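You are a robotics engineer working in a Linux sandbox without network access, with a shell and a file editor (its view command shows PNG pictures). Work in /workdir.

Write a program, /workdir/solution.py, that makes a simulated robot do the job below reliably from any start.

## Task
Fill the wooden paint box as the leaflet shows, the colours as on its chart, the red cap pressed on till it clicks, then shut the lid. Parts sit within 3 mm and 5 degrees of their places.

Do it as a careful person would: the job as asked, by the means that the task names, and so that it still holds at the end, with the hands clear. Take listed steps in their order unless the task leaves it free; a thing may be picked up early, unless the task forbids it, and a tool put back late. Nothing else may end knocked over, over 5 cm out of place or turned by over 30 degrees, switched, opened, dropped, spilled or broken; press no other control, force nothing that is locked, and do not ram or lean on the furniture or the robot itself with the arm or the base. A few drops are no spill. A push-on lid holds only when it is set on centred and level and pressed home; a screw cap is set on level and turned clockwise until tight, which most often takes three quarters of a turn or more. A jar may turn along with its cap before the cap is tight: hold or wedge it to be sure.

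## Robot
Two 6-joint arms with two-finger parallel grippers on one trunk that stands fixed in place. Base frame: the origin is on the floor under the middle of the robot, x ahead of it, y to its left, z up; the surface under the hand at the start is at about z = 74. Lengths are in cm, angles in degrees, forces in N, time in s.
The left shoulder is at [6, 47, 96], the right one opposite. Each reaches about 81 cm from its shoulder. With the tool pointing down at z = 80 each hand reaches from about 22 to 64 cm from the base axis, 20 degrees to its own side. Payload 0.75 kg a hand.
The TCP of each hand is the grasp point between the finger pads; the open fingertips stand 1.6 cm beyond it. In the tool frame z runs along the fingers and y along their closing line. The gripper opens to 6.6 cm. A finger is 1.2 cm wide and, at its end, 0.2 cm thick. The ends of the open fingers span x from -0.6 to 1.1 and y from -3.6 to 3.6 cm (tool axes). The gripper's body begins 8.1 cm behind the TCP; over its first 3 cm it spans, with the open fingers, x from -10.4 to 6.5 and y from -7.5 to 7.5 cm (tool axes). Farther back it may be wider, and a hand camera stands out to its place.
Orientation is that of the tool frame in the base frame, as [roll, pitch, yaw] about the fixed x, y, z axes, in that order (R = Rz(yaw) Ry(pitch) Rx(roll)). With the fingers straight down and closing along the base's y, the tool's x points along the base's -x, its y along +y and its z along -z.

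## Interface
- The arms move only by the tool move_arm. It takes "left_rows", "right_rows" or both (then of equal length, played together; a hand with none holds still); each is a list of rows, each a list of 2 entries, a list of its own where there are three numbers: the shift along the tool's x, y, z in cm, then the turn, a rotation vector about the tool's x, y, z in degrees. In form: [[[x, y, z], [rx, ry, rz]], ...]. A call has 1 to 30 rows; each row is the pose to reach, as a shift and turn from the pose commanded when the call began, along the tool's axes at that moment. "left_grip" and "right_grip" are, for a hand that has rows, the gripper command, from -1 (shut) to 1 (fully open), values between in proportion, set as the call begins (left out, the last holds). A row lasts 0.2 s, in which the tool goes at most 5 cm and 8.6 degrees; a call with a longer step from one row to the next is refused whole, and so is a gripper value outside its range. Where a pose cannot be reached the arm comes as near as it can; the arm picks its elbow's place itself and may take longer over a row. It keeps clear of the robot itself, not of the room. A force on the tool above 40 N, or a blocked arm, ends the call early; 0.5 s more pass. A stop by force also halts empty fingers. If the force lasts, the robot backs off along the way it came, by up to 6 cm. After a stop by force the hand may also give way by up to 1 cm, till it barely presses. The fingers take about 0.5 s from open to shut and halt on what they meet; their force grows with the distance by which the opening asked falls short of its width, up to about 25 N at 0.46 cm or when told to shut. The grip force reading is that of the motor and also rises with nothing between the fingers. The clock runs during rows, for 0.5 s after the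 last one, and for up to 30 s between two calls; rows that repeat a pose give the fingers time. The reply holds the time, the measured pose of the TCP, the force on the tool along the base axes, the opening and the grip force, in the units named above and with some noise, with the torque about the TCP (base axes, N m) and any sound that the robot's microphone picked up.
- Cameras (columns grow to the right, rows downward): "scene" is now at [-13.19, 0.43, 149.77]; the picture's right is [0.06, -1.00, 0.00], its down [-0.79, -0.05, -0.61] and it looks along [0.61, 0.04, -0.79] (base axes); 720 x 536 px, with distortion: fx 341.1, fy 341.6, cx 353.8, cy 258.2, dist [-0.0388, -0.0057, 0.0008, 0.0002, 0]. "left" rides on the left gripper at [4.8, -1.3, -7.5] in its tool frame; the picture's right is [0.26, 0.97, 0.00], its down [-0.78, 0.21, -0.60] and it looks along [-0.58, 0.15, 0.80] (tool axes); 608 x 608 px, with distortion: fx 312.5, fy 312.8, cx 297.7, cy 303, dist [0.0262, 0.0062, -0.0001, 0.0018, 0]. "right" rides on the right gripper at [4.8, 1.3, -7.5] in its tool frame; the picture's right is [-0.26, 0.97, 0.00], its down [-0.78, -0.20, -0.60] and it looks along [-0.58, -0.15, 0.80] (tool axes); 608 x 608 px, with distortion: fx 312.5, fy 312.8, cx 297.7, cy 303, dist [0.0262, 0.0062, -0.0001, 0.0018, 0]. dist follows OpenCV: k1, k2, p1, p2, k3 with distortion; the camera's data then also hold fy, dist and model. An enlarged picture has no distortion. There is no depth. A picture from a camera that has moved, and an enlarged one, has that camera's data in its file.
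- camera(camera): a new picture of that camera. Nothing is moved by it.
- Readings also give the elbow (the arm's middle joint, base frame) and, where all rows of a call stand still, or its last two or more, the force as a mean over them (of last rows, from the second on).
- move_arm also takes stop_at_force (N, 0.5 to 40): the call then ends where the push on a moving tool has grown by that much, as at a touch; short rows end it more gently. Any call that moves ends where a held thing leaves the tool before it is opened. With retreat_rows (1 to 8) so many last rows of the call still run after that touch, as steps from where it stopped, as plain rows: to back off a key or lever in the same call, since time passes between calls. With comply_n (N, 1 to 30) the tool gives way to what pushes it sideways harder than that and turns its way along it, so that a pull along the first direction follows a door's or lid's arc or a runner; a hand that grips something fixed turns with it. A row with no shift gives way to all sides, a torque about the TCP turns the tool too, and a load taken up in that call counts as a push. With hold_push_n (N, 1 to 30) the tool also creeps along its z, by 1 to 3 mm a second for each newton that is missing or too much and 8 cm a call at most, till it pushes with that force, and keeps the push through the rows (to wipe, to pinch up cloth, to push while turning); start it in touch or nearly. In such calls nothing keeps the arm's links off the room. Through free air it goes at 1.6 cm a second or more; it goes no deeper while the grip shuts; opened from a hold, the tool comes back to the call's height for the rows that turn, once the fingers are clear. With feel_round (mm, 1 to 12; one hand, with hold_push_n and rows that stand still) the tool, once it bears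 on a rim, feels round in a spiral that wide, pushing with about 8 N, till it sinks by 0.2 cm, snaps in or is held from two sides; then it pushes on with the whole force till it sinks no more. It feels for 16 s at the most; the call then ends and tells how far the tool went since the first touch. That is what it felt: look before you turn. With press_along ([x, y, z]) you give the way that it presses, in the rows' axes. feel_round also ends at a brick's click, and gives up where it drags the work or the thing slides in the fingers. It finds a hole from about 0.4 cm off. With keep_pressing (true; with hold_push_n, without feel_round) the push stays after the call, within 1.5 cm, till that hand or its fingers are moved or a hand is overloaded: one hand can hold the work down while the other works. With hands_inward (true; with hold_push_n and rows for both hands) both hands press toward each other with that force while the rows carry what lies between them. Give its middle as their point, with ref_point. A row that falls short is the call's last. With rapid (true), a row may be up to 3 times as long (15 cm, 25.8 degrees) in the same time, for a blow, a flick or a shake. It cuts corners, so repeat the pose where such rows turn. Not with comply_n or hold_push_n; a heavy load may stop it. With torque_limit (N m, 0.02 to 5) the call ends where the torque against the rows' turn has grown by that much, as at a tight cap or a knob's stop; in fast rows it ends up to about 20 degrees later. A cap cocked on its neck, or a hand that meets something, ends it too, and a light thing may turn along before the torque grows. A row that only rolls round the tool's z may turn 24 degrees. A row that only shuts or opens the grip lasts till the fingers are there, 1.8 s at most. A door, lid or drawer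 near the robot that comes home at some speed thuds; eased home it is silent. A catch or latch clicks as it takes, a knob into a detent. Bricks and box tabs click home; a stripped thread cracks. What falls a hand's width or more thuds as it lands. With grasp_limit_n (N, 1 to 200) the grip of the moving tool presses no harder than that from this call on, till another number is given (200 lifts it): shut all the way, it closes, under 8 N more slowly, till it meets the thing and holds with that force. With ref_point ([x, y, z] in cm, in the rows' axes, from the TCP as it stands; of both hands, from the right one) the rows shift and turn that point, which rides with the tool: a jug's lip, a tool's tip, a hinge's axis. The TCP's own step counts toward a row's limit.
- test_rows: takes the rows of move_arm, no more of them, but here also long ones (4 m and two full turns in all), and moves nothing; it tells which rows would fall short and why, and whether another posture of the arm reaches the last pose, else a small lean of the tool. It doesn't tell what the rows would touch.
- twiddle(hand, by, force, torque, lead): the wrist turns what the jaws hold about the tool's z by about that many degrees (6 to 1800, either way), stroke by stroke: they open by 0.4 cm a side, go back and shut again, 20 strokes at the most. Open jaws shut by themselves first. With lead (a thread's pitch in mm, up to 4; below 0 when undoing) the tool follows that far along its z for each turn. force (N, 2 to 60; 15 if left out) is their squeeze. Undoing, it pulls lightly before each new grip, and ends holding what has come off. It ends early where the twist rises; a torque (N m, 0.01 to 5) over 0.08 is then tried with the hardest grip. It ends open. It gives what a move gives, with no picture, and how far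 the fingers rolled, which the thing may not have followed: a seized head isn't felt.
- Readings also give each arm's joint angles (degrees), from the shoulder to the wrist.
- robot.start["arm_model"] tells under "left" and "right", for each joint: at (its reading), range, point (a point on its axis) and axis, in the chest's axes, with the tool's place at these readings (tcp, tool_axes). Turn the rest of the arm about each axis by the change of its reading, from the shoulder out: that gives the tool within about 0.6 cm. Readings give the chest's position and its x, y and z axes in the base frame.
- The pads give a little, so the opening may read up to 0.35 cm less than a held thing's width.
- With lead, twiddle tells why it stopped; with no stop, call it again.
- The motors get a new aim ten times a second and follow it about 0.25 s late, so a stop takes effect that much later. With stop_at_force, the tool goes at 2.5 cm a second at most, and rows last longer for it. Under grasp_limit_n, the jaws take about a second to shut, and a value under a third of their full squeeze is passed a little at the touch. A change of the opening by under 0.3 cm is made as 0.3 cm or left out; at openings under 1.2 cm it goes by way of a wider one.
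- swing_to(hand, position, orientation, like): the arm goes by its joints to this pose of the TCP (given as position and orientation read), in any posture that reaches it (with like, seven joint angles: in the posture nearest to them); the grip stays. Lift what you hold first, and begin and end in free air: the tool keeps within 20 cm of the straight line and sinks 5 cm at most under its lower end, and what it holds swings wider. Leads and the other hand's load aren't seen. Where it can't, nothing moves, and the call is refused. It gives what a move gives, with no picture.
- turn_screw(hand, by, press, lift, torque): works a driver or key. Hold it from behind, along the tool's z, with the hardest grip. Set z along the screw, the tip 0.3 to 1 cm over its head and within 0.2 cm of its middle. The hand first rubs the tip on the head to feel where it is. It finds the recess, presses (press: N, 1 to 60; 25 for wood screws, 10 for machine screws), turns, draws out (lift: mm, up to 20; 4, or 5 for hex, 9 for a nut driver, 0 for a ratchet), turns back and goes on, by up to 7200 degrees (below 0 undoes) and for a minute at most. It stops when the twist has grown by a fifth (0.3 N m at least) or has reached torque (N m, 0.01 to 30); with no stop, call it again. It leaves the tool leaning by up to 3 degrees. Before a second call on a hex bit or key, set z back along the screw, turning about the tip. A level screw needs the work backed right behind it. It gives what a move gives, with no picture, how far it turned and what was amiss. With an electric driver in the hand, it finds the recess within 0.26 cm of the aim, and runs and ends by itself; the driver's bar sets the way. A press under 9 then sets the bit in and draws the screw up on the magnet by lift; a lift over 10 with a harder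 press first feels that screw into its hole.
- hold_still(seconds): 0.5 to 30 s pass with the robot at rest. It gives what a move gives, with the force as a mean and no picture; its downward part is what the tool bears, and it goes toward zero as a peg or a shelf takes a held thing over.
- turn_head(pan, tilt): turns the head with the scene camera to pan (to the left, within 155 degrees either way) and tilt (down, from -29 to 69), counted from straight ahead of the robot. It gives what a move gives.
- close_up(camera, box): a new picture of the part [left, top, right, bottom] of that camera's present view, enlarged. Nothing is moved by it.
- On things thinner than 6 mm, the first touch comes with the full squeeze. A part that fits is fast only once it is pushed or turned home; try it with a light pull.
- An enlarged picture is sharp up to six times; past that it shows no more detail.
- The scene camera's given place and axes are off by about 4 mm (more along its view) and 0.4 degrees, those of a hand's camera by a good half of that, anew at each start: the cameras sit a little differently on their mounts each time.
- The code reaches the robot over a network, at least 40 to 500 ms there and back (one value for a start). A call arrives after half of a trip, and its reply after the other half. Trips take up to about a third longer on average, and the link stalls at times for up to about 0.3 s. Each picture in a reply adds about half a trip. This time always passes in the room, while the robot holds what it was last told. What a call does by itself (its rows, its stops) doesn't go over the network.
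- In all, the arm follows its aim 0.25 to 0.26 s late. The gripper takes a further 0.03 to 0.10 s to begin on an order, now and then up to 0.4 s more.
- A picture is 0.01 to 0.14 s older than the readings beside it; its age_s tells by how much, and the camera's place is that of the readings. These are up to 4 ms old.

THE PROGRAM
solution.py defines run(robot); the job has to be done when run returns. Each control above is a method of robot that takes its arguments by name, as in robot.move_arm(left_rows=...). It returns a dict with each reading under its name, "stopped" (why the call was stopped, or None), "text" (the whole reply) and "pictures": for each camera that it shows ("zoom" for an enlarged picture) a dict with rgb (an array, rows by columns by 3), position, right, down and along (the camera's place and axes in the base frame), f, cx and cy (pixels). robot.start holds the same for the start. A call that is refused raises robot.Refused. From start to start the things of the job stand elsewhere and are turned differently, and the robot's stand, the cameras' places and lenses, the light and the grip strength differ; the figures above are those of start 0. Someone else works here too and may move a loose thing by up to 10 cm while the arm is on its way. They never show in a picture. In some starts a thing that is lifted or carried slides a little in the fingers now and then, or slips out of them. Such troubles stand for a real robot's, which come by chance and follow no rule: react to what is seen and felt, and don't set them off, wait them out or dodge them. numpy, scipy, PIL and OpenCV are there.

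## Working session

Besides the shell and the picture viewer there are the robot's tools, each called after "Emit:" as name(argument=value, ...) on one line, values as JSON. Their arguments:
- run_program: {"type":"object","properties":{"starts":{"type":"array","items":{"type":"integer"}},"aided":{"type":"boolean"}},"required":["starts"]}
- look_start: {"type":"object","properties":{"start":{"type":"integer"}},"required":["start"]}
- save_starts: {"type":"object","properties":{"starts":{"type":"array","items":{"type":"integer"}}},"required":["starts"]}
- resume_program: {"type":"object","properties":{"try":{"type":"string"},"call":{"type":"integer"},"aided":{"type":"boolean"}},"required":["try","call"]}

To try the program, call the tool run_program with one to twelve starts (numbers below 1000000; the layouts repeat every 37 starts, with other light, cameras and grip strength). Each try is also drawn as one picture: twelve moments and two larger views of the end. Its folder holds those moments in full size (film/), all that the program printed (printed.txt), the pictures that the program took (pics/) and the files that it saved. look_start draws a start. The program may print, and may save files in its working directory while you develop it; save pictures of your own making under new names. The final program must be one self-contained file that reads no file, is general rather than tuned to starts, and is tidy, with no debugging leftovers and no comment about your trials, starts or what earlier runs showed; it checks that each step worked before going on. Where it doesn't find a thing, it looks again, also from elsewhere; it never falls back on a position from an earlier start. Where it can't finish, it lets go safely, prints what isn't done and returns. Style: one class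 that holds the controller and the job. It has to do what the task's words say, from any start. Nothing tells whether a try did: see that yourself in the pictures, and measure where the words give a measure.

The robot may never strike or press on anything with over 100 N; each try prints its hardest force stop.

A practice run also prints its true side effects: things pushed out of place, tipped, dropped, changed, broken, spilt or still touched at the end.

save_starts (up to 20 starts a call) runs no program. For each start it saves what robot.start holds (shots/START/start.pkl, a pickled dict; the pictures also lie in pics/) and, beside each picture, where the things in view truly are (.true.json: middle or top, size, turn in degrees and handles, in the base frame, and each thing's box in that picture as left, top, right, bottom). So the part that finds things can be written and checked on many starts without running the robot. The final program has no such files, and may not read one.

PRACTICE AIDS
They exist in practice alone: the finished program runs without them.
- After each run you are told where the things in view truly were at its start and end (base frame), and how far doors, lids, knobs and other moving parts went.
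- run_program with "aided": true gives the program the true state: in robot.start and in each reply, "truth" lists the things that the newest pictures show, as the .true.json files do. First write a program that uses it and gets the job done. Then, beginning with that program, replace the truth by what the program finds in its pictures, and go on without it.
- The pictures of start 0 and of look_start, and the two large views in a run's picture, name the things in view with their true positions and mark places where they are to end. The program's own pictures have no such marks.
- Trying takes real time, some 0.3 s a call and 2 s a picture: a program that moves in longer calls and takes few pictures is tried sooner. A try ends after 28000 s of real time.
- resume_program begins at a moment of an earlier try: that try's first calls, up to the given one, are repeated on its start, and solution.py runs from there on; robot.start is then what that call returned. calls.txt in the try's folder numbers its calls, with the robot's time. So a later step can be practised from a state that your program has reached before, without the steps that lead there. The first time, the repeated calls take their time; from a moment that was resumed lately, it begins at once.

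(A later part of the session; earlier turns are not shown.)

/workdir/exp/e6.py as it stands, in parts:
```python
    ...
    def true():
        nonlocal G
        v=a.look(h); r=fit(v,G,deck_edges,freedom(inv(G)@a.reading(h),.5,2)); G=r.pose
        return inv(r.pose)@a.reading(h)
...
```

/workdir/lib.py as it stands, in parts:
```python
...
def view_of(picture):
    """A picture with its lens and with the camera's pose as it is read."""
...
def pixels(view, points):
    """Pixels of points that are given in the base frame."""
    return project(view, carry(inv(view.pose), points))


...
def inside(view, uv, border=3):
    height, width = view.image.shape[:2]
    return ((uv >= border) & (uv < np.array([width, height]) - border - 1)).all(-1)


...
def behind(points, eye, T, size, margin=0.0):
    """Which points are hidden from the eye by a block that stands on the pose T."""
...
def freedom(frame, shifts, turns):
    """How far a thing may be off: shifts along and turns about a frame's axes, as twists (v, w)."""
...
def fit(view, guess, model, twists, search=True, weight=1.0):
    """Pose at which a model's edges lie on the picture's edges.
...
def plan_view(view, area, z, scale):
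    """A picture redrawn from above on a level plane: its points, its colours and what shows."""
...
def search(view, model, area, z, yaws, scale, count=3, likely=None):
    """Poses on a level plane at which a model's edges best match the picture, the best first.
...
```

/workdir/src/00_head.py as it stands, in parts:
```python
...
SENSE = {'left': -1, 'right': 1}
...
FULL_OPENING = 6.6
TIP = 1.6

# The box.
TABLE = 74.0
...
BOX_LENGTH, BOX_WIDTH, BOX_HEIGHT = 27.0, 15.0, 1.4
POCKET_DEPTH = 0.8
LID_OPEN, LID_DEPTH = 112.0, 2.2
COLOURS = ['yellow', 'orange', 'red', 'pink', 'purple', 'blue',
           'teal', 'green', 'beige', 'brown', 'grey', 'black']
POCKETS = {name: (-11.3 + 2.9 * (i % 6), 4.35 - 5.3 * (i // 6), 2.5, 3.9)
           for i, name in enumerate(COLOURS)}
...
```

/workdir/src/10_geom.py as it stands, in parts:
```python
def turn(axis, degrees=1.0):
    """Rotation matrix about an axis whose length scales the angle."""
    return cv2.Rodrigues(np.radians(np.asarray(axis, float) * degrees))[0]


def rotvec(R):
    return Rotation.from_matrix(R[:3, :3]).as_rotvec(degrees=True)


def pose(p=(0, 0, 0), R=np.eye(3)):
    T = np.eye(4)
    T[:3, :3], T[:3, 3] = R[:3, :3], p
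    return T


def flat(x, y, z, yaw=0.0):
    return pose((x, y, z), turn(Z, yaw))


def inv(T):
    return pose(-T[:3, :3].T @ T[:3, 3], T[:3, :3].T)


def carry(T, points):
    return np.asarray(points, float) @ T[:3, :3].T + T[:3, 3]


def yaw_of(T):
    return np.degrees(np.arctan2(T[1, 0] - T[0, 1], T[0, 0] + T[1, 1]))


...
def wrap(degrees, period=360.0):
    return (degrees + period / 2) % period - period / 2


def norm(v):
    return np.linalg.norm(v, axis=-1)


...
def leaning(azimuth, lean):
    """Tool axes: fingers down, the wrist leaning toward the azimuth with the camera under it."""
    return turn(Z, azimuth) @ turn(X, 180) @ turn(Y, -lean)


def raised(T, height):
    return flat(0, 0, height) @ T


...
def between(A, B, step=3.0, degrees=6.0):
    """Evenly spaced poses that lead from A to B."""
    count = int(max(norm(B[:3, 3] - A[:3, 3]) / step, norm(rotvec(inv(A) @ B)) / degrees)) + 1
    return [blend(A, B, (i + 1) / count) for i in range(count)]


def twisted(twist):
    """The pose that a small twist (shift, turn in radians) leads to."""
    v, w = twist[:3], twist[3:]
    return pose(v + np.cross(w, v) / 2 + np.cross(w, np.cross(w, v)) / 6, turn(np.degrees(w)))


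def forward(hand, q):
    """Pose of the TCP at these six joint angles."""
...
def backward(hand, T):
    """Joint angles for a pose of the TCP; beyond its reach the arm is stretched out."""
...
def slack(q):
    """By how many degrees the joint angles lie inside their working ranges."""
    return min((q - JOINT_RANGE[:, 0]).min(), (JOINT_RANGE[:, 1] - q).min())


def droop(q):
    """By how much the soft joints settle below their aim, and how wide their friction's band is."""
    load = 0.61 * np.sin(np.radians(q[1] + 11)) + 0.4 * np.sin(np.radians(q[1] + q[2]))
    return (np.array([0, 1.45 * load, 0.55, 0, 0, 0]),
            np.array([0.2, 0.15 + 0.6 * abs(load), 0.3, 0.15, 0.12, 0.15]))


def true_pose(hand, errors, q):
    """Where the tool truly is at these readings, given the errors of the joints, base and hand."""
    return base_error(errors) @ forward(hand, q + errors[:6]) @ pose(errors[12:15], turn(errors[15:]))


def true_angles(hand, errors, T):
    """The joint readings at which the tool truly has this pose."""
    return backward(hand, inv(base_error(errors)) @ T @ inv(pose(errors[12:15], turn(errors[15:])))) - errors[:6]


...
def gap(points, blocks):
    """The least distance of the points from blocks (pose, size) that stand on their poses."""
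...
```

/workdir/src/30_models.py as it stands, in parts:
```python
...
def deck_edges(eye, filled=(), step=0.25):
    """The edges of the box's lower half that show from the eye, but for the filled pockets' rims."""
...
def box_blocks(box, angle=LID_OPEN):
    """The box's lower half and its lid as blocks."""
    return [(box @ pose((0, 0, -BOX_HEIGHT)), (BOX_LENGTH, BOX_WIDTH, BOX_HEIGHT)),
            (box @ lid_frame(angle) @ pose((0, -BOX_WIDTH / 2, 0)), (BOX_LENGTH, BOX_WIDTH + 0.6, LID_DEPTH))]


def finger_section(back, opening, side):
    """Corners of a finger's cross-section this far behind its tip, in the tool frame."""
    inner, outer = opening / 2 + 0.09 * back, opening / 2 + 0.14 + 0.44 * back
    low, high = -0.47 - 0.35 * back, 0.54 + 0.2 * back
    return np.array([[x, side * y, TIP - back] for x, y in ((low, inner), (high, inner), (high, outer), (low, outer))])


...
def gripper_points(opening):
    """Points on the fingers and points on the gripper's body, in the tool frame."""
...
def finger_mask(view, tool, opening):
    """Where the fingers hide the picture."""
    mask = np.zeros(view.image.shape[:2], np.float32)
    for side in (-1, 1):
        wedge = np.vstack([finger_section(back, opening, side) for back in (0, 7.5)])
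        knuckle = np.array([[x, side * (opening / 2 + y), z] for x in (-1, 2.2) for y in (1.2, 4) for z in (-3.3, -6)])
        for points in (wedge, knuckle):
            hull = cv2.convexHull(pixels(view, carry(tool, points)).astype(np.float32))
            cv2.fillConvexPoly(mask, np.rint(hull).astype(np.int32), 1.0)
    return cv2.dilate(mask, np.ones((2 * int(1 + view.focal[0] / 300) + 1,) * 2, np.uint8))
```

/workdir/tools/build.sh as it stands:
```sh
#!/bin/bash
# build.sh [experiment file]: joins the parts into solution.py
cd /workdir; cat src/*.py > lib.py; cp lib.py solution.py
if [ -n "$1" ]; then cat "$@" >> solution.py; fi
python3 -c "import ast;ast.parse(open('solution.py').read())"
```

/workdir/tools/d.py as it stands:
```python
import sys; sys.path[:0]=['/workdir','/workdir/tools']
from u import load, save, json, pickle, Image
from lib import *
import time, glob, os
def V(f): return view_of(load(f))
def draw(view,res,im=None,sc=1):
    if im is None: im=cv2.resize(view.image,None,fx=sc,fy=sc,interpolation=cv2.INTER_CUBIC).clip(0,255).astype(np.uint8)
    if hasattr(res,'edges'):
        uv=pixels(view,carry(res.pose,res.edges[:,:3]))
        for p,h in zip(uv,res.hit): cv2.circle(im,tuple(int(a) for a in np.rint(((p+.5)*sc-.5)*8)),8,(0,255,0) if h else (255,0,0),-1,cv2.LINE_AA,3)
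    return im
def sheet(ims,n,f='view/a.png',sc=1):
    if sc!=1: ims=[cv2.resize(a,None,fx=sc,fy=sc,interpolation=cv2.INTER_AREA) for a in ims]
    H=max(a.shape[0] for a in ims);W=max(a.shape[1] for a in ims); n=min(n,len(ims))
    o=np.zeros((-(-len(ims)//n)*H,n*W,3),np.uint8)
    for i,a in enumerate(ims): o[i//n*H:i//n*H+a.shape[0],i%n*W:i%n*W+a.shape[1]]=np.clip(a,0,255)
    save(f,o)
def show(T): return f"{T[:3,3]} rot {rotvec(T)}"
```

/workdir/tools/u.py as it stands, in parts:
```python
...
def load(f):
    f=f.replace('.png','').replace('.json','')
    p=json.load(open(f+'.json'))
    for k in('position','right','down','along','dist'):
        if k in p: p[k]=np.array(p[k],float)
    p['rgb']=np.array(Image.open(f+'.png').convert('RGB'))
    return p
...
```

View /workdir/view/a.png

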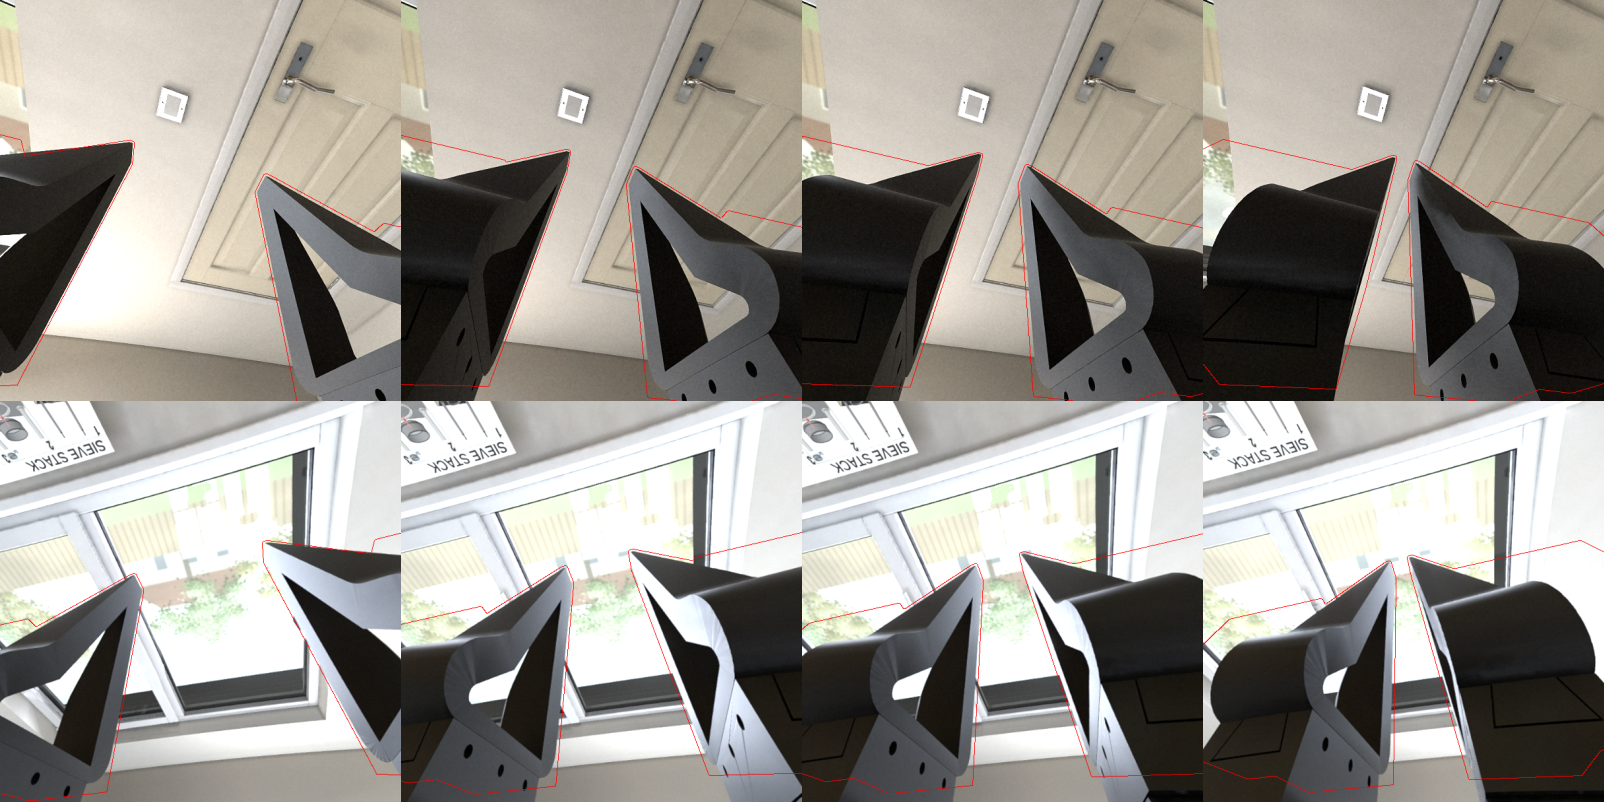

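```bash
cd /workdir && python3 - <<'EOF'
s=open('src/30_models.py').read()
s=s.replace("low, high = -0.47 - 0.35 * back, 0.54 + 0.2 * back","low, high = TIP[0] - 0.5 - 0.35 * back, TIP[0] + 0.5 + 0.2 * back")
s=s.replace("side * y, TIP - back]","side * y, TIP[2] - back]").replace("for x in (-1, 2.2) for y in (1.2, 4) for z in (-3.3, -6)]","for x in (-1, 2.3) for y in (1.2, 4) for z in (-3.4, -6)]")
s+='''def pinches():
    """Where the fingers can take hold of the empty box: the tips' place, the azimuths, the span."""
    sites = [((POCKETS[name][0], POCKETS[name][1]), (90, -90), 3.3) for name in COLOURS[1:5] + COLOURS[7:11]]
    sites += [((-11.575, y), (90, -90), 3.85) for y in (4.35, -0.95)]
    return sites + [((POCKETS[name][0], -5.2), (0, 180), 4.6) for name in COLOURS[6:] + ['pad']]


def tips_at(point, R):
    """The tool's pose with these axes that has its fingertips at the point."""
    return pose(point, R) @ pose(-TIP)


'''
open('src/30_models.py','w').write(s)
s=open('src/00_head.py').read()
s=s.replace("TIP = 1.6\n","TIP = np.array([0.25, 0, 1.6])\nHANDS = ('left', 'right')\nERROR_SPREAD = np.repeat([1.5, 1, 1, 4, 4, 5, 0.7, 0.4, 0.15, 0.3], [1, 1, 1, 1, 1, 1, 3, 3, 3, 3])\nPLINTH = ((-20, 0, 70), (75, 200, 13.5))\n")
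s=s.replace("POCKET_DEPTH = 0.8\n","DECK = TABLE + BOX_HEIGHT\nPOCKET_DEPTH = 0.8\n")
open('src/00_head.py','w').write(s)
EOF
cat > src/60_job.py <<'EOF'
class PaintBoxJob:
    """The controller of both arms, and the job. A step that can't go on raises RuntimeError."""

    def __init__(self, robot):
        self.robot = robot
        self.state = dict(robot.start)
        self.random = np.random.default_rng(0)
        self.lenses = {camera: view_of(picture) for camera, picture in robot.start['pictures'].items()}
        self.arms = {hand: Record(errors=np.zeros(len(ERROR_SPREAD)), mount=np.eye(4), aim=None, trim=np.zeros(6),
                                  camera=inv(self.reading(hand)) @ self.lenses[hand].pose,
                                  synced=False, load=None, grasp=None) for hand in HANDS}
        self.box = None
        self.lid = LID_OPEN
        self.room = None
        self.poses = {}
        self.placed = []

    # Readings and pictures.

    def call(self, control, **arguments):
        try:
            self.state.update(getattr(self.robot, control)(**arguments))
        except self.robot.Refused as refusal:
            raise RuntimeError(f'{control} was refused: {refusal}') from None
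        return self.state

    def reading(self, hand):
        axes = Rotation.from_euler('xyz', self.state[f'{hand}_orientation'], degrees=True)
        return pose(self.state[f'{hand}_position'], axes.as_matrix())

    def angles(self, hand, T=None):
        """The joint readings now, or those at which the tool truly has the pose T."""
        return backward(hand, self.reading(hand)) if T is None else true_angles(hand, self.arms[hand].errors, T)

    def tool(self, hand):
        """Where the tool truly is."""
        return true_pose(hand, self.arms[hand].errors, self.angles(hand))

    def opening(self, hand):
        return self.state[f'{hand}_width']

    def lens(self, hand, tool):
        """A hand's camera as it stands with the tool at this pose."""
        arm = self.arms[hand]
        return Record(**{**vars(self.lenses[hand]), 'pose': tool @ arm.mount @ arm.camera})

    def look(self, camera, points=None):
        """A new picture with the camera's true pose, enlarged on the points if some are given."""
        if points is None:
            view = view_of(self.call('camera', camera=camera)['pictures'][camera])
        else:
            lens = self.lens(camera, self.tool(camera)) if camera in HANDS else self.lenses[camera]
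            size = np.array(lens.image.shape[1::-1])
            uv = np.clip(pixels(lens, points), 0, size)
            half = size / 2 * np.clip((np.ptp(uv, axis=0) / size).max(), 1 / 6, 0.99)
            middle = np.clip((uv.min(0) + uv.max(0)) / 2, half, size - half)
            box = [int(edge) for edge in np.r_[middle - half, middle + half]]
            view = view_of(self.call('close_up', camera=camera, box=box)['pictures']['zoom'])
        if camera in HANDS:
            arm = self.arms[camera]
            view.angles = backward(camera, view.pose @ inv(arm.camera))
            view.tool = true_pose(camera, arm.errors, view.angles)
            view.pose = view.tool @ arm.mount @ arm.camera
            view.hidden = finger_mask(view, view.tool, self.opening(camera))
        return view

    # Moving.

    def sync(self, hand):
        """Makes the commanded pose a known one; the hand is in free air."""
        arm, q = self.arms[hand], self.angles(hand)
        arm.aim = forward(hand, q - droop(q)[0])
        self.call('swing_to', hand=hand, position=arm.aim[:3, 3].tolist(),
                  orientation=Rotation.from_matrix(arm.aim[:3, :3]).as_euler('xyz', degrees=True).tolist())
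        arm.synced = True

    def send(self, hand, aims, opening=None, **options):
        """Plays commanded poses; tells why the arm stopped early, if it did."""
        arm = self.arms[hand]
        rows = [T for A, B in zip([arm.aim] + aims, aims) for T in between(A, B, 4.8, 8.2)]
        if opening is not None:
            options[f'{hand}_grip'] = float(np.clip(2 * opening / FULL_OPENING - 1, -1, 1))
        for first in range(0, len(rows), 30):
            steps = [inv(arm.aim) @ T for T in rows[first:first + 30]]
            options[f'{hand}_rows'] = [[T[:3, 3].tolist(), rotvec(T).tolist()] for T in steps]
            stopped = self.call('move_arm', **options)['stopped']
            if stopped:
                arm.aim, arm.synced = self.reading(hand), False
                return stopped
            arm.aim = arm.aim @ steps[-1]
        return None

    def play(self, hand, poses, **options):
        """Takes the true tool through the poses, allowing for the joints' droop and friction."""
        arm, q = self.arms[hand], self.angles(hand)
        sense, aims = np.zeros(6), []
        for T in poses:
            goal = self.angles(hand, T)
            sense = np.where(np.abs(goal - q) > 0.04, np.clip((goal - q) / 0.15, -1, 1), sense)
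            sag, band = droop(goal)
            aims.append(forward(hand, goal - sag + sense * band + arm.trim))
            q = goal
        return self.send(hand, aims, **options)

    def move(self, hand, T, step=2.5, **options):
        """Goes straight to a pose."""
        return self.play(hand, between(self.tool(hand), T, step, 2.2 * step), **options)

    def settle(self, hand, T, within=0.12, tries=4):
        """Brings the fingertips to a pose in free air by the readings; tells how far off they are."""
        arm = self.arms[hand]
        for attempt in range(tries + 1):
            error = inv(T) @ self.tool(hand)
            off = max(norm(carry(error, TIP) - TIP), 0.12 * norm(rotvec(error)))
            if off < within or attempt == tries or self.move(hand, T):
                return off
            arm.trim += np.clip(0.5 * (self.angles(hand, T) - self.angles(hand)), -0.3, 0.3)

    def grip(self, hand, opening, **options):
        """Opens or shuts the fingers where the hand is."""
        self.send(hand, [self.arms[hand].aim] * 3, opening, **options)
        return self.opening(hand)

    def obstacles(self, but=None):
        blocks = [(pose(PLINTH[0]), PLINTH[1])]
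        if self.box is not None:
            blocks += box_blocks(self.box, self.lid)
        return blocks + [(T, PARTS[name].size) for name, T in self.poses.items() if name != but]

    def outline(self, hand):
        """Points on the gripper and on what it holds, in the tool frame."""
        arm = self.arms[hand]
        points = list(gripper_points(self.opening(hand)))
        if arm.load:
            points.append(carry(inv(arm.grasp), hull_points(PARTS[arm.load].size)))
        return np.vstack(points)

    def route(self, hand, goal, floor):
        """A free way up, across with nothing lower than the floor, and down to the goal."""
        start, points, blocks = self.tool(hand), self.outline(hand), self.obstacles(self.arms[hand].load)
        ends = [gap(carry(T, points), blocks) for T in (start, goal)]
        margin = 0.7 if self.arms[hand].errors.any() else 2.5
        lowest = [carry(T, points)[:, 2].min() for T in (start, goal)]
        middle = (start[:2, 3] + goal[:2, 3]) / 2
        vias = [None] + list(middle + self.random.uniform((-22, -18), (8, 18), (40, 2)))

        def length(option):
            rise, via, spin = option
            spots = np.array([start[:2, 3]] + [via] * (via is not None) + [goal[:2, 3]])
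            return norm(np.diff(spots, axis=0)).sum() + 5 * rise + 0.01 * abs(spin)

        options = [(rise, via, spin) for rise in (0, 1, 3, 8, 14, 20) for via in vias for spin in (0, 360, -360)]
        for rise, via, spin in sorted(options, key=length):
            a, b = (raised(T, max(0, floor + rise - low)) for T, low in zip((start, goal), lowest))
            legs = [(between(start, a), min(margin, ends[0] - 0.1)), (sweep(a, b, via, spin), margin),
                    (between(b, goal), min(margin, ends[1] - 0.1))]
            path = [T for leg, _ in legs for T in leg]
            if self.reaches(hand, path) and all(gap(carry(T, points), blocks) > min(room, *ends) - 0.01
                                                for leg, room in legs for T in leg):
                return path
        raise RuntimeError(f'the {hand} arm has no free way')

    def reaches(self, hand, path):
        """Whether the arm can go on smoothly through these poses from where it is."""
        last = self.angles(hand)
        least = min(0.0, slack(last) - 0.5)
        for T in path:
            q = self.angles(hand, T)
            if slack(q) < least or np.abs(q - last).max() > 40:
                return False
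            last = q
        return True

    def travel(self, hand, goal, floor=TABLE + 5, **options):
        """Goes to a pose by a free way."""
        arm = self.arms[hand]
        if not arm.synced:
            self.sync(hand)
        arm.trim[:] = 0
        stopped = self.play(hand, self.route(hand, goal, floor), **options)
        if stopped:
            raise RuntimeError(f'the {hand} arm was stopped on its way: {stopped}')

    def park(self, hand):
        """Takes an arm out of the scene camera's view and out of the other arm's way."""
        goal = pose((27, -SENSE[hand] * 58, 101), leaning(180, -10))
        if norm(self.tool(hand)[:3, 3] - goal[:3, 3]) > 4:
            self.travel(hand, goal, TABLE + 20)

    # Finding the box, and by it the arms' errors.

    def deck_model(self, step=0.25):
        return lambda eye: deck_edges(eye, self.placed, step)

    def find_box(self):
        """Finds the box in the scene camera's view, with both arms out of the way."""
        for hand in HANDS:
            self.park(hand)
        for area in ((25, 70, -24, 20), (20, 75, -50, 0), (20, 75, 0, 50)):
            view = self.look('scene', np.array([(x, y, DECK) for x in area[:2] for y in np.add(area[2:], (-8, 8))]))
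            guesses = search(view, self.deck_model(0.7), area, DECK, np.arange(0, 360, 3), 4)
            fits = [fit(view, guess.pose, self.deck_model(), freedom(np.eye(4), (0.3, 0.3, 0), (0, 0, 2)))
                    for guess in guesses]
            best = max(fits, key=lambda found: found.count)
            if best.met > 0.45:
                self.box = best.pose
                return view
        raise RuntimeError('the box is not to be seen')

    def viewpoints(self, hand, count):
        """Tool poses above the lid's height from which the deck shows, as unlike each other as may be."""
        options, body = [], np.vstack(gripper_points(FULL_OPENING))
        deck = deck_edges(20 * Z, step=1.5)[:, :3]
        for _ in range(4000):
            x, y, z, azimuth, lean, roll = self.random.uniform((-20, -20, 21, 0, -15, -20), (10, 20, 26, 360, 40, 20))
            T = pose(self.box[:3, 3] + (x, y, z), leaning(azimuth, lean) @ turn(X, roll))
            q = self.angles(hand, T)
            if slack(q) < 4 or abs(q[3]) > 70 or carry(T, body)[:, 2].min() < DECK + 18:
                continue
            lens = self.lens(hand, T)
            uv = pixels(lens, carry(self.box, deck))
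            free = inside(lens, uv, 30) & ((uv[:, 1] < 210) | (np.abs(uv[:, 0] - 304) < 90))
            free &= ~behind(carry(self.box, deck), lens.pose[:3, 3], *box_blocks(self.box)[1], 0.5)
            options.append((free.mean(), q * (2, 1, 1, 1.5, 1.5, 0.7), T))
        options = sorted(options, key=lambda option: -option[0])[:max(4 * count, len(options) // 5)]
        chosen = options[:1]
        while len(chosen) < min(count, len(options)):
            chosen.append(max(options, key=lambda option: min(norm(option[1] - q) for _, q, _ in chosen)))
        return [T for _, _, T in sorted(chosen, key=lambda option: option[1][5])]

    def calibrate(self, hand):
        """Learns how the camera sits by the fingers, and the arm's errors by views of the box."""
        arm = self.arms[hand]
        for _ in range(3):
            box, sightings, mounts = self.box, [], []
            for T in self.viewpoints(hand, 7):
                self.travel(hand, T, DECK + 18, opening=FULL_OPENING)
                view = self.look(hand)
                found = fit(view, box, self.deck_model(), freedom(inv(box) @ view.tool, 0.6, 3.5))
                if found.met > 0.6:
                    sightings.append((view.angles, inv(view.pose) @ found.pose))
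                del view.hidden
                view.pose = arm.camera
                fingers = fit(view, np.eye(4), finger_edges, freedom(arm.camera, (0.17, 0.17, 0.25), 0.25))
                if fingers.met > 0.7:
                    mounts.append(np.r_[fingers.pose[:3, 3], rotvec(fingers.pose)])
            self.find_box()
            if len(sightings) < 5 or not mounts or shift_between(box, self.box) > 0.5:
                continue
            middle = np.median(mounts, 0)
            mount = inv(pose(middle[:3], turn(middle[3:])))

            def misses(errors):
                poses = [inv(box) @ true_pose(hand, errors, q) @ mount @ arm.camera @ seen for q, seen in sightings]
                return np.array([np.r_[T[:3, 3] / 0.08, rotvec(T) / 0.2] for T in poses])

            errors = least_squares(lambda e: np.r_[misses(e).ravel(), e / ERROR_SPREAD], arm.errors,
                                   loss='soft_l1', f_scale=2).x
            if (np.abs(misses(errors)).max(1) < 3).sum() >= 5:
                arm.errors, arm.mount = errors, mount
                return
        raise RuntimeError(f'the {hand} arm could not be calibrated')

    def sight_box(self, hand, view=None):
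        """Corrects the box's pose from a hand's camera; tells whether the box was where it should be."""
        view = view or self.look(hand)
        near = inv(self.box) @ view.tool @ pose(TIP)
        found = fit(view, self.box, self.deck_model(0.15), freedom(pose(near[:3, 3] * (1, 1, 0)), (0.4, 0.4, 0.15), (0.3, 0.3, 1.5)))
        if found.met < 0.5 or found.count < 60:
            return False
        self.box = found.pose
        return True

    # Bringing the box within both arms' reach.

    def survey_room(self):
        """Finds the table's free stretch round the box: its front edge, its right and left limits."""
        view, scale = self.look('scene'), 3
        x, y = self.box[:2, 3]
        points, image, _ = plan_view(view, (15, x + 14, y - 32, y + 32), TABLE, scale)
        flat_points, eye = points.reshape(-1, 3), view.pose[:3, 3]
        hidden = np.any([behind(flat_points, eye, *block, 1.2) for block in box_blocks(self.box)], 0)
        hidden = hidden.reshape(points.shape[:2])
        hue = np.log(cv2.medianBlur(image, 5) + 8)
        hue -= hue.mean(2, keepdims=True)
        beside = cv2.dilate(hidden.astype(np.uint8), np.ones((5 * scale,) * 2)).astype(bool) & ~hidden
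        colours = hue[beside][::5]
        mat = colours[(norm(colours[:, None] - colours[::5]) < 0.08).sum(1).argmax()]
        share = hue @ mat / (mat @ mat)
        free = (share > 0.5) & (norm(hue - share[..., None] * mat) < 0.6 * norm(mat))
        xs, ys = points[:, 0, 0], points[0, :, 1]
        rows = (free | hidden)[:, np.abs(ys - y) < 10].mean(1) > 0.6
        front = xs[np.convolve(rows, np.ones(2 * scale), 'valid').argmax()]
        within = (xs > front + 3) & (xs < front + 30)
        taken = (~free & ~hidden)[within].mean(0) > 0.12
        right, left = ys[taken & (ys < y - 6)].max(initial=y - 25), ys[taken & (ys > y + 6)].min(initial=y + 25)
        self.room = Record(front=front, right=right, left=left)

    def in_room(self, x, y, yaw):
        """The box's pose nearest to this one that keeps it between the things on either side."""
        sides = carry(flat(0, 0, 0, yaw), hull_points((BOX_LENGTH, BOX_WIDTH + 2, 0)) + Y)[:, 1]
        low, high = self.room.right + 1 - sides.min(), self.room.left - 1 - sides.max()
        return flat(x, np.clip(y, low, high) if low < high else (low + high) / 2, DECK, yaw)

    def box_path(self, goal):
        """The poses through which the box slides to the goal: first toward the robot, then round."""
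        here = flat(*self.box[:2, 3], DECK, yaw_of(self.box))
        yaw, spin = yaw_of(here), wrap(yaw_of(goal) - yaw_of(here))
        path = between(here, self.in_room(*goal[:2, 3], yaw), 1.5)
        for share in np.linspace(0, 1, int(abs(spin) / 5) + 2)[1:]:
            path += between(path[-1], self.in_room(*goal[:2, 3], yaw + share * spin), 1.5)
        return path

    def best_stroke(self, path):
        """The hand and the hold that take the box farthest along the path."""
        best, lid = None, box_blocks(np.eye(4))[1:]
        for (x, y), azimuths, span in pinches():
            points = np.vstack(gripper_points(span + 1.6))
            for azimuth in azimuths:
                for lean in (-15, 0, 10, 20, 30, 38):
                    hold = tips_at((x, y, 0.45 * np.sin(np.radians(abs(lean))) - 0.6), leaning(azimuth, lean))
                    if gap(carry(hold, points), lid) < 1.0:
                        continue
                    for hand in HANDS:
                        if slack(self.angles(hand, raised(self.box @ hold, 4))) < 1:
                            continue
                        last, done = self.angles(hand, self.box @ hold), 0
                        for box in path if slack(last) > 1 else ():
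                            q = self.angles(hand, box @ hold)
                            if (slack(q) < 1 or np.abs(q - last).max() > 30
                                    or gap(carry(box @ hold, points), [(pose(PLINTH[0]), PLINTH[1])]) < 1.5):
                                break
                            last, done = q, done + 1
                        merit = done - 0.2 * np.hypot(x, y - 3) - 0.04 * abs(lean - 10)
                        if done and (best is None or merit > best.merit):
                            best = Record(merit=merit, hand=hand, hold=hold, span=span, path=path[:done])
        if best is None:
            raise RuntimeError('the box is out of reach')
        return best

    def slide_box(self, stroke):
        """Takes hold of the box and slides it along a stroke."""
        hand, hold, arm = stroke.hand, stroke.hold, self.arms[stroke.hand]
        planned = self.box
        self.travel(hand, raised(self.box @ hold, 3.5), opening=min(stroke.span + 1.8, FULL_OPENING))
        if not self.sight_box(hand) or shift_between(planned, self.box) > 1.5:
            return
        self.settle(hand, raised(self.box @ hold, 1.0), 0.2)
        self.move(hand, self.box @ hold, 0.5)
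        self.settle(hand, self.box @ hold, 0.15, 2)
        if abs(self.grip(hand, 0, grasp_limit_n=200) - stroke.span) < 0.5:
            hold = raised(inv(self.box) @ self.tool(hand), 0.25)
            for first in range(0, len(stroke.path) + 6, 3):
                poses = [box @ hold for box in stroke.path[first:first + 3] or stroke.path[-1:]]
                if self.play(hand, poses) or abs(self.opening(hand) - stroke.span) > 0.6:
                    break
                arm.trim = np.clip(arm.trim + 0.5 * (self.angles(hand, poses[-1]) - self.angles(hand)), -3, 3)
        arm.trim[:] = 0
        self.move(hand, self.tool(hand))
        self.grip(hand, stroke.span + 1.2)
        self.move(hand, raised(self.tool(hand), 3))
        self.box = self.box if not stroke.path else raised(self.tool(hand), -2.75) @ inv(hold)

    def fetch_box(self, goal):
        """Slides the box to where both arms can work in it."""
        for _ in range(10):
            off = inv(goal) @ self.box
            if norm(off[:2, 3]) < 1.5 and abs(yaw_of(off)) < 6:
                return
            self.slide_box(self.best_stroke(self.box_path(goal)))
            self.find_box()

EOF
python3 - <<'EOF'
s=open('/workdir/src/10_geom.py').read()
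s=s.replace('''def twisted(twist):''','''def sweep(A, B, via, spin):
    """Poses from A to B that turn about the vertical, by spin more than they must, and pass a spot."""
    R = B[:3, :3] @ A[:3, :3].T
    yaw = yaw_of(R)
    rest = rotvec(turn(Z, -yaw) @ R)
    a, b = A[:3, 3], B[:3, 3]
    bend = 0 * Z if via is None else np.r_[via - (a + b)[:2] / 2, 0]
    count = int(max((norm(b - a) + 2.5 * norm(bend)) / 3, (abs(yaw + spin) + norm(rest)) / 6.5)) + 1
    return [pose(a + s * (b - a) + 4 * s * (1 - s) * bend, turn(Z, s * (yaw + spin)) @ turn(rest, s) @ A[:3, :3])
            for s in np.arange(1, count + 1) / count]


def shift_between(A, B, radius=10.0):
    """How far apart two poses put the points of a thing of this radius."""
    return norm(A[:3, 3] - B[:3, 3]) + radius * np.radians(norm(rotvec(inv(A) @ B)))


def hull_points(size):
    """Points on the surface of a block that stands on the origin."""
    axes = [np.linspace(-length / 2, length / 2, int(length / 1.5) + 2) for length in size]
    return np.stack(np.meshgrid(*axes), -1).reshape(-1, 3) + size[2] / 2 * Z


def twisted(twist):''')
open('/workdir/src/10_geom.py','w').write(s)
EOF
cat > src/40_parts.py <<'EOF'
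PARTS = {}


EOF
cat > exp/common.py <<'EOF'

import pickle, time, base64
np.set_printoptions(precision=2,suppress=True,linewidth=200)
def show(T): return f"{T[:3,3]} {rotvec(T)}"
class J(PaintBoxJob):
    def truth(s,name):
        t=[t for t in s.state.get('truth',[]) if name in t['name']]
        return t[0] if t else None
    def t(s): return s.state['clock']
    def dump(s,f):
        pickle.dump({k:v for k,v in vars(s).items() if k not in('robot','state','lenses')},open(f,'wb'))
EOF
cat > exp/e9.py <<'EOF'
def run(robot):
    j=J(robot); j.find_box(); print('box',show(j.box),j.t())
    j.survey_room(); print(j.room)
    for h in HANDS:
        j.calibrate(h); print(h,j.arms[h].errors,j.t())
    goal=j.in_room(j.room.front+9,0,-120); print('goal',show(goal))
    for _ in range(8):
        off = inv(goal) @ j.box
        if norm(off[:2, 3]) < 1.5 and abs(yaw_of(off)) < 6: break
        p=j.box_path(goal); s=j.best_stroke(p); j.slide_box(s); e=j.box; j.find_box()
        print(s.hand,carry(s.hold,TIP),len(s.path),len(p),'want',show(s.path[-1]),'est',e[:2,3],'got',show(j.box),j.t())
    j.dump('state.pkl')
EOF
tools/build.sh exp/common.py exp/e9.py
cat > /tmp/t2.py <<'EOF'
import sys; sys.path.insert(0,'/workdir/tools')
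from d import *
class R: pass
for s in range(37):
    r=R(); r.start=pickle.load(open(f'shots/{s}/start.pkl','rb')); j=PaintBoxJob(r)
    t=json.load(open(f'shots/{s}/pics/000_scene.true.json'))['things'][0]
    j.box=flat(*t['centre'][:2],DECK,t['yaw']); j.look=lambda c,p=None: j.lenses['scene']
    j.survey_room(); t0=time.time()
    goal=j.in_room(j.room.front+9,0,-120); out=[]
    vp=[len(j.viewpoints(h,7)) for h in HANDS] if s%6==0 else ''
    try:
      for _ in range(8):
        off=inv(goal)@j.box
        if norm(off[:2,3])<1.5 and abs(yaw_of(off))<6: break
        p=j.box_path(goal); k=j.best_stroke(p); j.box=k.path[-1]; out.append((k.hand[0],len(k.path),len(p)))
    except RuntimeError as e: out.append(str(e))
    print(s,np.array(list(vars(j.room).values())),goal[:2,3],out,vp,'%.1f'%(time.time()-t0))
EOF
python3 /tmp/t2.py
```

```text
0 [ 25.   -18.23  17.43] [34.  0.] [('r', 44, 44)] [7, 7] 1.8
1 [ 29.   -24.37   9.97] [38.   -6.47] [('r', 14, 14)]  0.1
2 [ 30.67 -19.    18.33] [39.67  0.  ] [('l', 5, 5)]  0.2
3 [29.33 -5.6  28.4 ] [38.33 11.84] [('l', 29, 29)]  0.3
4 [ 25.67 -19.87  17.8 ] [34.67  0.  ] [('l', 10, 10)]  0.2
5 [ 35.   -15.67  18.  ] [44.    1.67] [('r', 31, 36), ('l', 6, 6)]  0.4
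6 [ 24.67 -13.8   21.87] [33.67  3.64] [('l', 29, 29)] [7, 7] 2.0
7 [ 33.33 -14.2   16.47] [42.33  1.63] [('l', 30, 30)]  0.1
8 [ 25.67 -19.23  17.1 ] [34.67  0.  ] [('r', 36, 36)]  0.1
9 [ 25.33 -29.27   5.07] [ 34.33 -11.37] [('r', 39, 39)]  0.4
10 [ 31.33 -18.53  18.13] [40.33  0.  ] [('r', 33, 33)]  0.1
11 [ 30.  -23.5  12.5] [39.   -3.94] [('r', 45, 45)]  0.3
12 [ 36.   -17.9   16.43] [45.   -0.01] [('l', 21, 23), ('l', 3, 3)] [7, 7] 1.4
13 [ 35.   -20.47  11.53] [44.   -3.97] [('r', 16, 16)]  0.1
14 [ 25.67 -13.7   21.63] [34.67  3.74] [('l', 47, 47)]  0.1
15 [ 24.67 -22.63  10.37] [33.67 -5.63] [('r', 26, 26)]  0.1
16 [ 36.67 -13.53  18.47] [45.67  2.97] [('r', 27, 36), ('l', 10, 10)]  0.4
17 [ 30.33 -17.97  18.03] [39.33  0.  ] [('r', 20, 20)]  0.4
18 [ 25.   -14.03  22.63] [34.    3.41] [('l', 9, 9)] [7, 7] 1.9
19 [ 25.   -23.8   11.87] [34.   -4.57] [('r', 7, 7)]  0.2
20 [30.   -7.63 16.7 ] [39.    5.03] [('l', 34, 34)]  0.2
21 [ 30.67 -17.93  17.73] [39.67  0.  ] [('r', 23, 23)]  0.1
22 [ 30.67 -23.9   12.43] [39.67 -4.01] [('r', 38, 38)]  0.1
23 [ 25.67 -23.97  12.7 ] [34.67 -3.74] [('r', 20, 20)]  0.4
24 [ 36.   -17.17  16.5 ] [45.    0.17] [('l', 11, 11)] [7, 7] 1.6
25 [ 34.33 -23.37  12.3 ] [43.33 -4.14] [('r', 18, 18)]  0.1
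26 [ 30.33 -12.5   22.83] [39.33  4.94] [('l', 27, 27)]  0.1
27 [ 34.67 -14.13  18.2 ] [43.67  2.53] [('l', 29, 30)]  0.3
28 [ 35.67 -13.03  21.97] [44.67  4.41] [('l', 23, 23)]  0.1
29 [ 34.33 -13.03  23.3 ] [43.33  4.41] [('l', 34, 34)]  0.1
30 [29.33 -8.77 25.9 ] [38.33  8.67] [('l', 37, 37)] [7, 7] 1.4
31 [ 24.67 -11.8   22.87] [33.67  5.64] [('l', 20, 20)]  0.2
32 [ 35.33 -23.43  12.9 ] [44.33 -3.54] [('r', 20, 20)]  0.1
33 [ 40.   -18.67  17.  ] [49.  0.] [('l', 28, 33), ('l', 6, 6)]  0.2
34 [ 15.   -29.37   6.63] [24.   -9.81] [('r', 16, 16)]  0.2
35 [ 25.67 -12.97  22.37] [34.67  4.47] [('l', 34, 34)]  0.3
36 [ 34.   -28.87   5.8 ] [ 43.   -10.64] [('r', 10, 10)] [7, 7] 1.7
```

Emit:
run_program(starts=[33,8,9])

```text
start 33: the program crashed; ended at 130 s after 62 calls; force stops 0; side effects: none; picture: runs/016_start33/film.png
truly, at the start (base frame, cm): wooden paint box middle [58.3, -1.0, 74.8], turned 111.0 degrees; yellow paint pan middle [45.2, 20.5, 75.2], turned -91.0 degrees; orange paint pan middle [63.4, 26.8, 75.2], turned -180.0 degrees; red paint pan middle [59.0, 20.7, 75.2], turned -87.0 degrees; pink paint pan middle [44.4, 31.6, 75.2], turned -41.0 degrees; purple paint pan middle [58.8, 32.3, 75.2], turned -94.0 degrees; blue paint pan middle [65.7, 32.3, 75.2], turned -85.0 degrees; teal paint pan middle [50.7, 32.6, 75.2], turned -67.0 degrees; green paint pan middle [52.1, 20.6, 75.2], turned -89.0 degrees; beige paint pan middle [65.9, 20.7, 75.2], turned -85.0 degrees; brown paint pan middle [43.2, 39.3, 74.8], turned -86.0 degrees; grey paint pan middle [58.9, 26.5, 75.2], turned -83.0 degrees; black paint pan middle [51.4, 39.3, 74.8], turned 166.0 degrees; mixing dish middle [55.0, -25.0, 75.6], turned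 -90.0 degrees; lifting pad middle [57.0, -39.9, 75.5], turned 166.0 degrees; water pot middle [60.4, -31.8, 75.8], turned -101.0 degrees
truly, at the end (base frame, cm): wooden paint box middle [49.1, -0.8, 74.8], turned -147.0 degrees; yellow paint pan middle [45.2, 20.5, 75.2], turned -91.0 degrees; orange paint pan middle [63.4, 26.8, 75.2], turned -180.0 degrees; red paint pan middle [59.0, 20.7, 75.2], turned -87.0 degrees; pink paint pan middle [44.4, 31.6, 75.2], turned -41.0 degrees; purple paint pan middle [58.8, 32.3, 75.2], turned -94.0 degrees; blue paint pan middle [65.7, 32.3, 75.2], turned -85.0 degrees; teal paint pan middle [50.7, 32.6, 75.2], turned -67.0 degrees; green paint pan middle [52.1, 20.6, 75.2], turned -89.0 degrees; beige paint pan middle [65.9, 20.7, 75.2], turned -85.0 degrees; grey paint pan middle [58.9, 26.5, 75.2], turned -83.0 degrees; black paint pan middle [51.4, 39.3, 74.8], turned 166.0 degrees; mixing dish middle [55.0, -25.0, 75.6], turned -90.0 degrees; lifting pad middle [57.0, -39.9, 75.5], turned 166.0 degrees; water pot middle [60.4, -31.8, 75.8], turned -101.0 degrees; travel brush middle [68.6, -29.0, 75.8], turned -180.0 degrees
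box [58.11 -0.79 75.4 ] [  0.     0.   111.45] 10.1
namespace(front=np.float64(40.00000000000004), right=np.float64(-18.454126343911085), left=np.float64(16.8792069894225))
left [ 1.12  0.02 -0.11 -3.3  -0.6  -2.81 -0.36  0.12 -0.41  0.17  0.16 -0.01  0.12  0.07 -0.02 -0.09 -0.07  0.01] 51.2
right [ 0.46 -0.11 -0.42 -1.26 -0.67  2.8  -0.6   0.3  -0.58 -0.13  0.37 -0.18  0.06 -0.05 -0.02  0.16  0.03  0.01] 93.4
goal [49.   0.  75.4] [  -0.   -0. -120.]
Traceback (most recent call last):
  File "solution.py", line 938, in run
    p=j.box_path(goal); s=j.best_stroke(p); j.slide_box(s); e=j.box; j.find_box()
                                                                     ~~~~~~~~~~^^
  File "solution.py", line 743, in find_box
    self.park(hand)
    ~~~~~~~~~^^^^^^
  File "solution.py", line 733, in park
    self.travel(hand, goal, TABLE + 20)
    ~~~~~~~~~~~^^^^^^^^^^^^^^^^^^^^^^^^
  File "solution.py", line 725, in travel
    stopped = self.play(hand, self.route(hand, goal, floor), **options)
                              ~~~~~~~~~~^^^^^^^^^^^^^^^^^^^
  File "solution.py", line 706, in route
    raise RuntimeError(f'the {hand} arm has no free way')
RuntimeError: the left arm has no free way

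start 8: the program crashed; ended at 119 s after 60 calls; force stops 0; side effects: wc lid is still touched; picture: runs/016_start8/film.png
truly, at the start (base frame, cm): wooden paint box middle [49.2, -0.9, 74.8], turned 115.0 degrees; yellow paint pan middle [32.2, 21.2, 75.2], turned -92.0 degrees; orange paint pan middle [45.6, 26.8, 75.2], turned -29.0 degrees; red paint pan middle [46.0, 21.2, 75.2], turned -88.0 degrees; pink paint pan middle [29.4, 38.9, 74.8], turned 87.0 degrees; purple paint pan middle [46.0, 32.8, 75.2], turned -95.0 degrees; blue paint pan middle [52.9, 32.8, 75.2], turned -86.0 degrees; teal paint pan middle [39.1, 27.0, 75.2], turned -88.0 degrees; green paint pan middle [39.1, 21.2, 75.2], turned -90.0 degrees; beige paint pan middle [52.9, 21.2, 75.2], turned -86.0 degrees; brown paint pan middle [54.2, 26.3, 75.2], turned -160.0 degrees; grey paint pan middle [41.5, 39.5, 74.8], turned 145.0 degrees; black paint pan middle [33.5, 29.6, 75.2], turned -150.0 degrees; mixing dish middle [40.0, -25.0, 75.6], turned -90.0 degrees; lifting pad middle [28.7, -28.3, 75.7], turned -43.0 degrees; water pot middle [30.2, -43.9, 75.0], turned -132.0 degrees
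truly, at the end (base frame, cm): wooden paint box middle [30.8, -2.4, 79.6], turned 133.0 degrees; yellow paint pan middle [32.2, 21.2, 75.2], turned -92.0 degrees; orange paint pan middle [45.6, 26.8, 75.2], turned -29.0 degrees; red paint pan middle [46.0, 21.2, 75.2], turned -88.0 degrees; pink paint pan middle [29.4, 38.9, 74.8], turned 87.0 degrees; purple paint pan middle [46.0, 32.8, 75.2], turned -95.0 degrees; blue paint pan middle [52.9, 32.8, 75.2], turned -86.0 degrees; teal paint pan middle [39.1, 27.0, 75.2], turned -88.0 degrees; green paint pan middle [39.1, 21.2, 75.2], turned -90.0 degrees; beige paint pan middle [52.9, 21.2, 75.2], turned -86.0 degrees; brown paint pan middle [54.2, 26.3, 75.2], turned -160.0 degrees; grey paint pan middle [41.5, 39.5, 74.8], turned 145.0 degrees; black paint pan middle [33.5, 29.6, 75.2], turned -150.0 degrees; mixing dish middle [40.0, -25.0, 75.6], turned -90.0 degrees; lifting pad middle [28.7, -28.3, 75.7], turned -43.0 degrees; water pot middle [30.2, -43.9, 75.0], turned -132.0 degrees
box [49.96 -1.07 75.4 ] [  0.     0.   115.36] 9.1
namespace(front=np.float64(25.666666666666686), right=np.float64(-19.40120180718479), left=np.float64(17.265464859482137))
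left [ 1.    0.74 -0.12 -5.25  3.38  5.24  1.36 -0.59 -0.12  0.29  0.05 -0.22  0.09  0.04  0.06  0.28 -0.2  -0.02] 45.7
right [-0.26  0.11 -0.19  0.85 -0.4  -0.34  0.61 -0.29 -0.25 -0.04 -0.03  0.2   0.11  0.05 -0.   -0.23  0.06 -0.  ] 83.3
goal [34.67  0.   75.4 ] [  -0.   -0. -120.]
Traceback (most recent call last):
  File "solution.py", line 938, in run
    p=j.box_path(goal); s=j.best_stroke(p); j.slide_box(s); e=j.box; j.find_box()
                                                                     ~~~~~~~~~~^^
  File "solution.py", line 753, in find_box
    raise RuntimeError('the box is not to be seen')
RuntimeError: the box is not to be seen

start 9: the program ran to its end; ended at 291 s after 165 calls; force stops 0; side effects: none; picture: runs/016_start9/film.png
truly, at the start (base frame, cm): wooden paint box middle [49.5, -14.6, 74.8], turned 16.0 degrees; yellow paint pan middle [32.6, 9.0, 75.2], turned -92.0 degrees; orange paint pan middle [56.6, 29.3, 74.8], turned -126.0 degrees; red paint pan middle [46.4, 9.1, 75.2], turned -87.0 degrees; pink paint pan middle [32.6, 14.8, 75.2], turned -93.0 degrees; purple paint pan middle [54.0, 14.7, 75.2], turned -41.0 degrees; blue paint pan middle [36.2, 22.6, 75.2], turned 76.0 degrees; teal paint pan middle [38.7, 16.2, 75.2], turned 79.0 degrees; green paint pan middle [39.5, 9.0, 75.2], turned -90.0 degrees; beige paint pan middle [53.3, 9.1, 75.2], turned -85.0 degrees; brown paint pan middle [42.6, 22.1, 75.2], turned 49.0 degrees; grey paint pan middle [46.4, 14.9, 75.2], turned -83.0 degrees; black paint pan middle [27.4, 29.5, 74.8], turned -161.0 degrees; mixing dish middle [42.6, -53.9, 74.8], turned -17.0 degrees; lifting pad middle [46.2, -43.8, 75.7], turned -57.0 degrees; water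 pot middle [30.9, -43.7, 75.8], turned -44.0 degrees
truly, at the end (base frame, cm): wooden paint box middle [31.1, -10.5, 74.8], turned -21.0 degrees; yellow paint pan middle [32.6, 9.0, 75.2], turned -92.0 degrees; orange paint pan middle [56.6, 29.3, 74.8], turned -126.0 degrees; red paint pan middle [46.4, 9.1, 75.2], turned -87.0 degrees; pink paint pan middle [32.6, 14.8, 75.2], turned -93.0 degrees; purple paint pan middle [54.0, 14.7, 75.2], turned -41.0 degrees; blue paint pan middle [36.2, 22.6, 75.2], turned 76.0 degrees; teal paint pan middle [38.7, 16.2, 75.2], turned 79.0 degrees; green paint pan middle [39.5, 9.0, 75.2], turned -90.0 degrees; beige paint pan middle [53.3, 9.1, 75.2], turned -85.0 degrees; brown paint pan middle [42.6, 22.1, 75.2], turned 49.0 degrees; grey paint pan middle [46.4, 14.9, 75.2], turned -83.0 degrees; black paint pan middle [27.4, 29.5, 74.8], turned -161.0 degrees; mixing dish middle [42.6, -53.9, 74.8], turned -17.0 degrees; lifting pad middle [46.2, -43.8, 75.7], turned -57.0 degrees; water pot middle [30.9, -43.7, 75.8], turned -44.0 degrees
box [ 49.98 -14.97  75.4 ] [ 0.    0.   16.32] 9.7
namespace(front=np.float64(25.33333333333335), right=np.float64(-29.29877251672891), left=np.float64(5.034560816604667))
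left [-0.67  0.47 -1.07  2.37 -1.55 -2.27 -0.18 -0.29 -0.22 -0.09 -0.25  0.16  0.08 -0.02  0.    0.    0.09  0.01] 41.7
right [ 0.02 -0.02 -0.09 -0.77 -1.11  0.41 -0.06 -0.22 -0.23  0.21 -0.04  0.03  0.   -0.01  0.02  0.02 -0.05  0.  ] 85.0
goal [ 34.33 -11.41  75.4 ] [  -0.   -0. -120.]
right [ 0.3   4.35 -0.45] 39 39 want [ 34.33 -11.41  75.4 ] [  -0.   -0. -120.] est [ 31.19 -10.61] got [ 32.21 -12.07  75.4 ] [  0.     0.   -17.17] 116.8
right [ 0.3   4.35 -0.45] 23 23 want [ 34.33 -11.41  75.4 ] [  -0.   -0. -120.] est [30.94 -9.96] got [ 32.42 -11.66  75.4 ] [  0.    0.  -15.6] 141.6
right [ 0.3   4.35 -0.45] 23 23 want [ 34.33 -11.41  75.4 ] [  -0.   -0. -120.] est [ 30.96 -10.38] got [ 32.26 -11.63  75.4 ] [  0.     0.   -16.68] 167.5
right [ 0.3   4.35 -0.45] 23 23 want [ 34.33 -11.41  75.4 ] [  -0.   -0. -120.] est [31.17 -9.45] got [ 32.06 -11.33  75.4 ] [  0.     0.   -18.09] 193.5
right [ 0.3   4.35 -0.45] 23 23 want [ 34.33 -11.41  75.4 ] [  -0.   -0. -120.] est [31.22 -9.4 ] got [ 31.87 -11.21  75.4 ] [  0.     0.   -19.24] 218.8
right [ 0.3   4.35 -0.45] 23 23 want [ 34.33 -11.41  75.4 ] [  -0.   -0. -120.] est [31.13 -9.29] got [ 31.7  -11.03  75.4 ] [  0.     0.   -20.21] 242.6
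right [ 0.3   4.35 -0.45] 22 22 want [ 34.33 -11.41  75.4 ] [  -0.   -0. -120.] est [30.9  -9.52] got [ 31.38 -11.05  75.4 ] [  0.     0.   -22.07] 266.7
right [ 0.3   4.35 -0.45] 22 22 want [ 34.33 -11.41  75.4 ] [  -0.   -0. -120.] est [30.94 -8.97] got [ 31.48 -10.77  75.4 ] [  0.    0.  -21.5] 290.6
```

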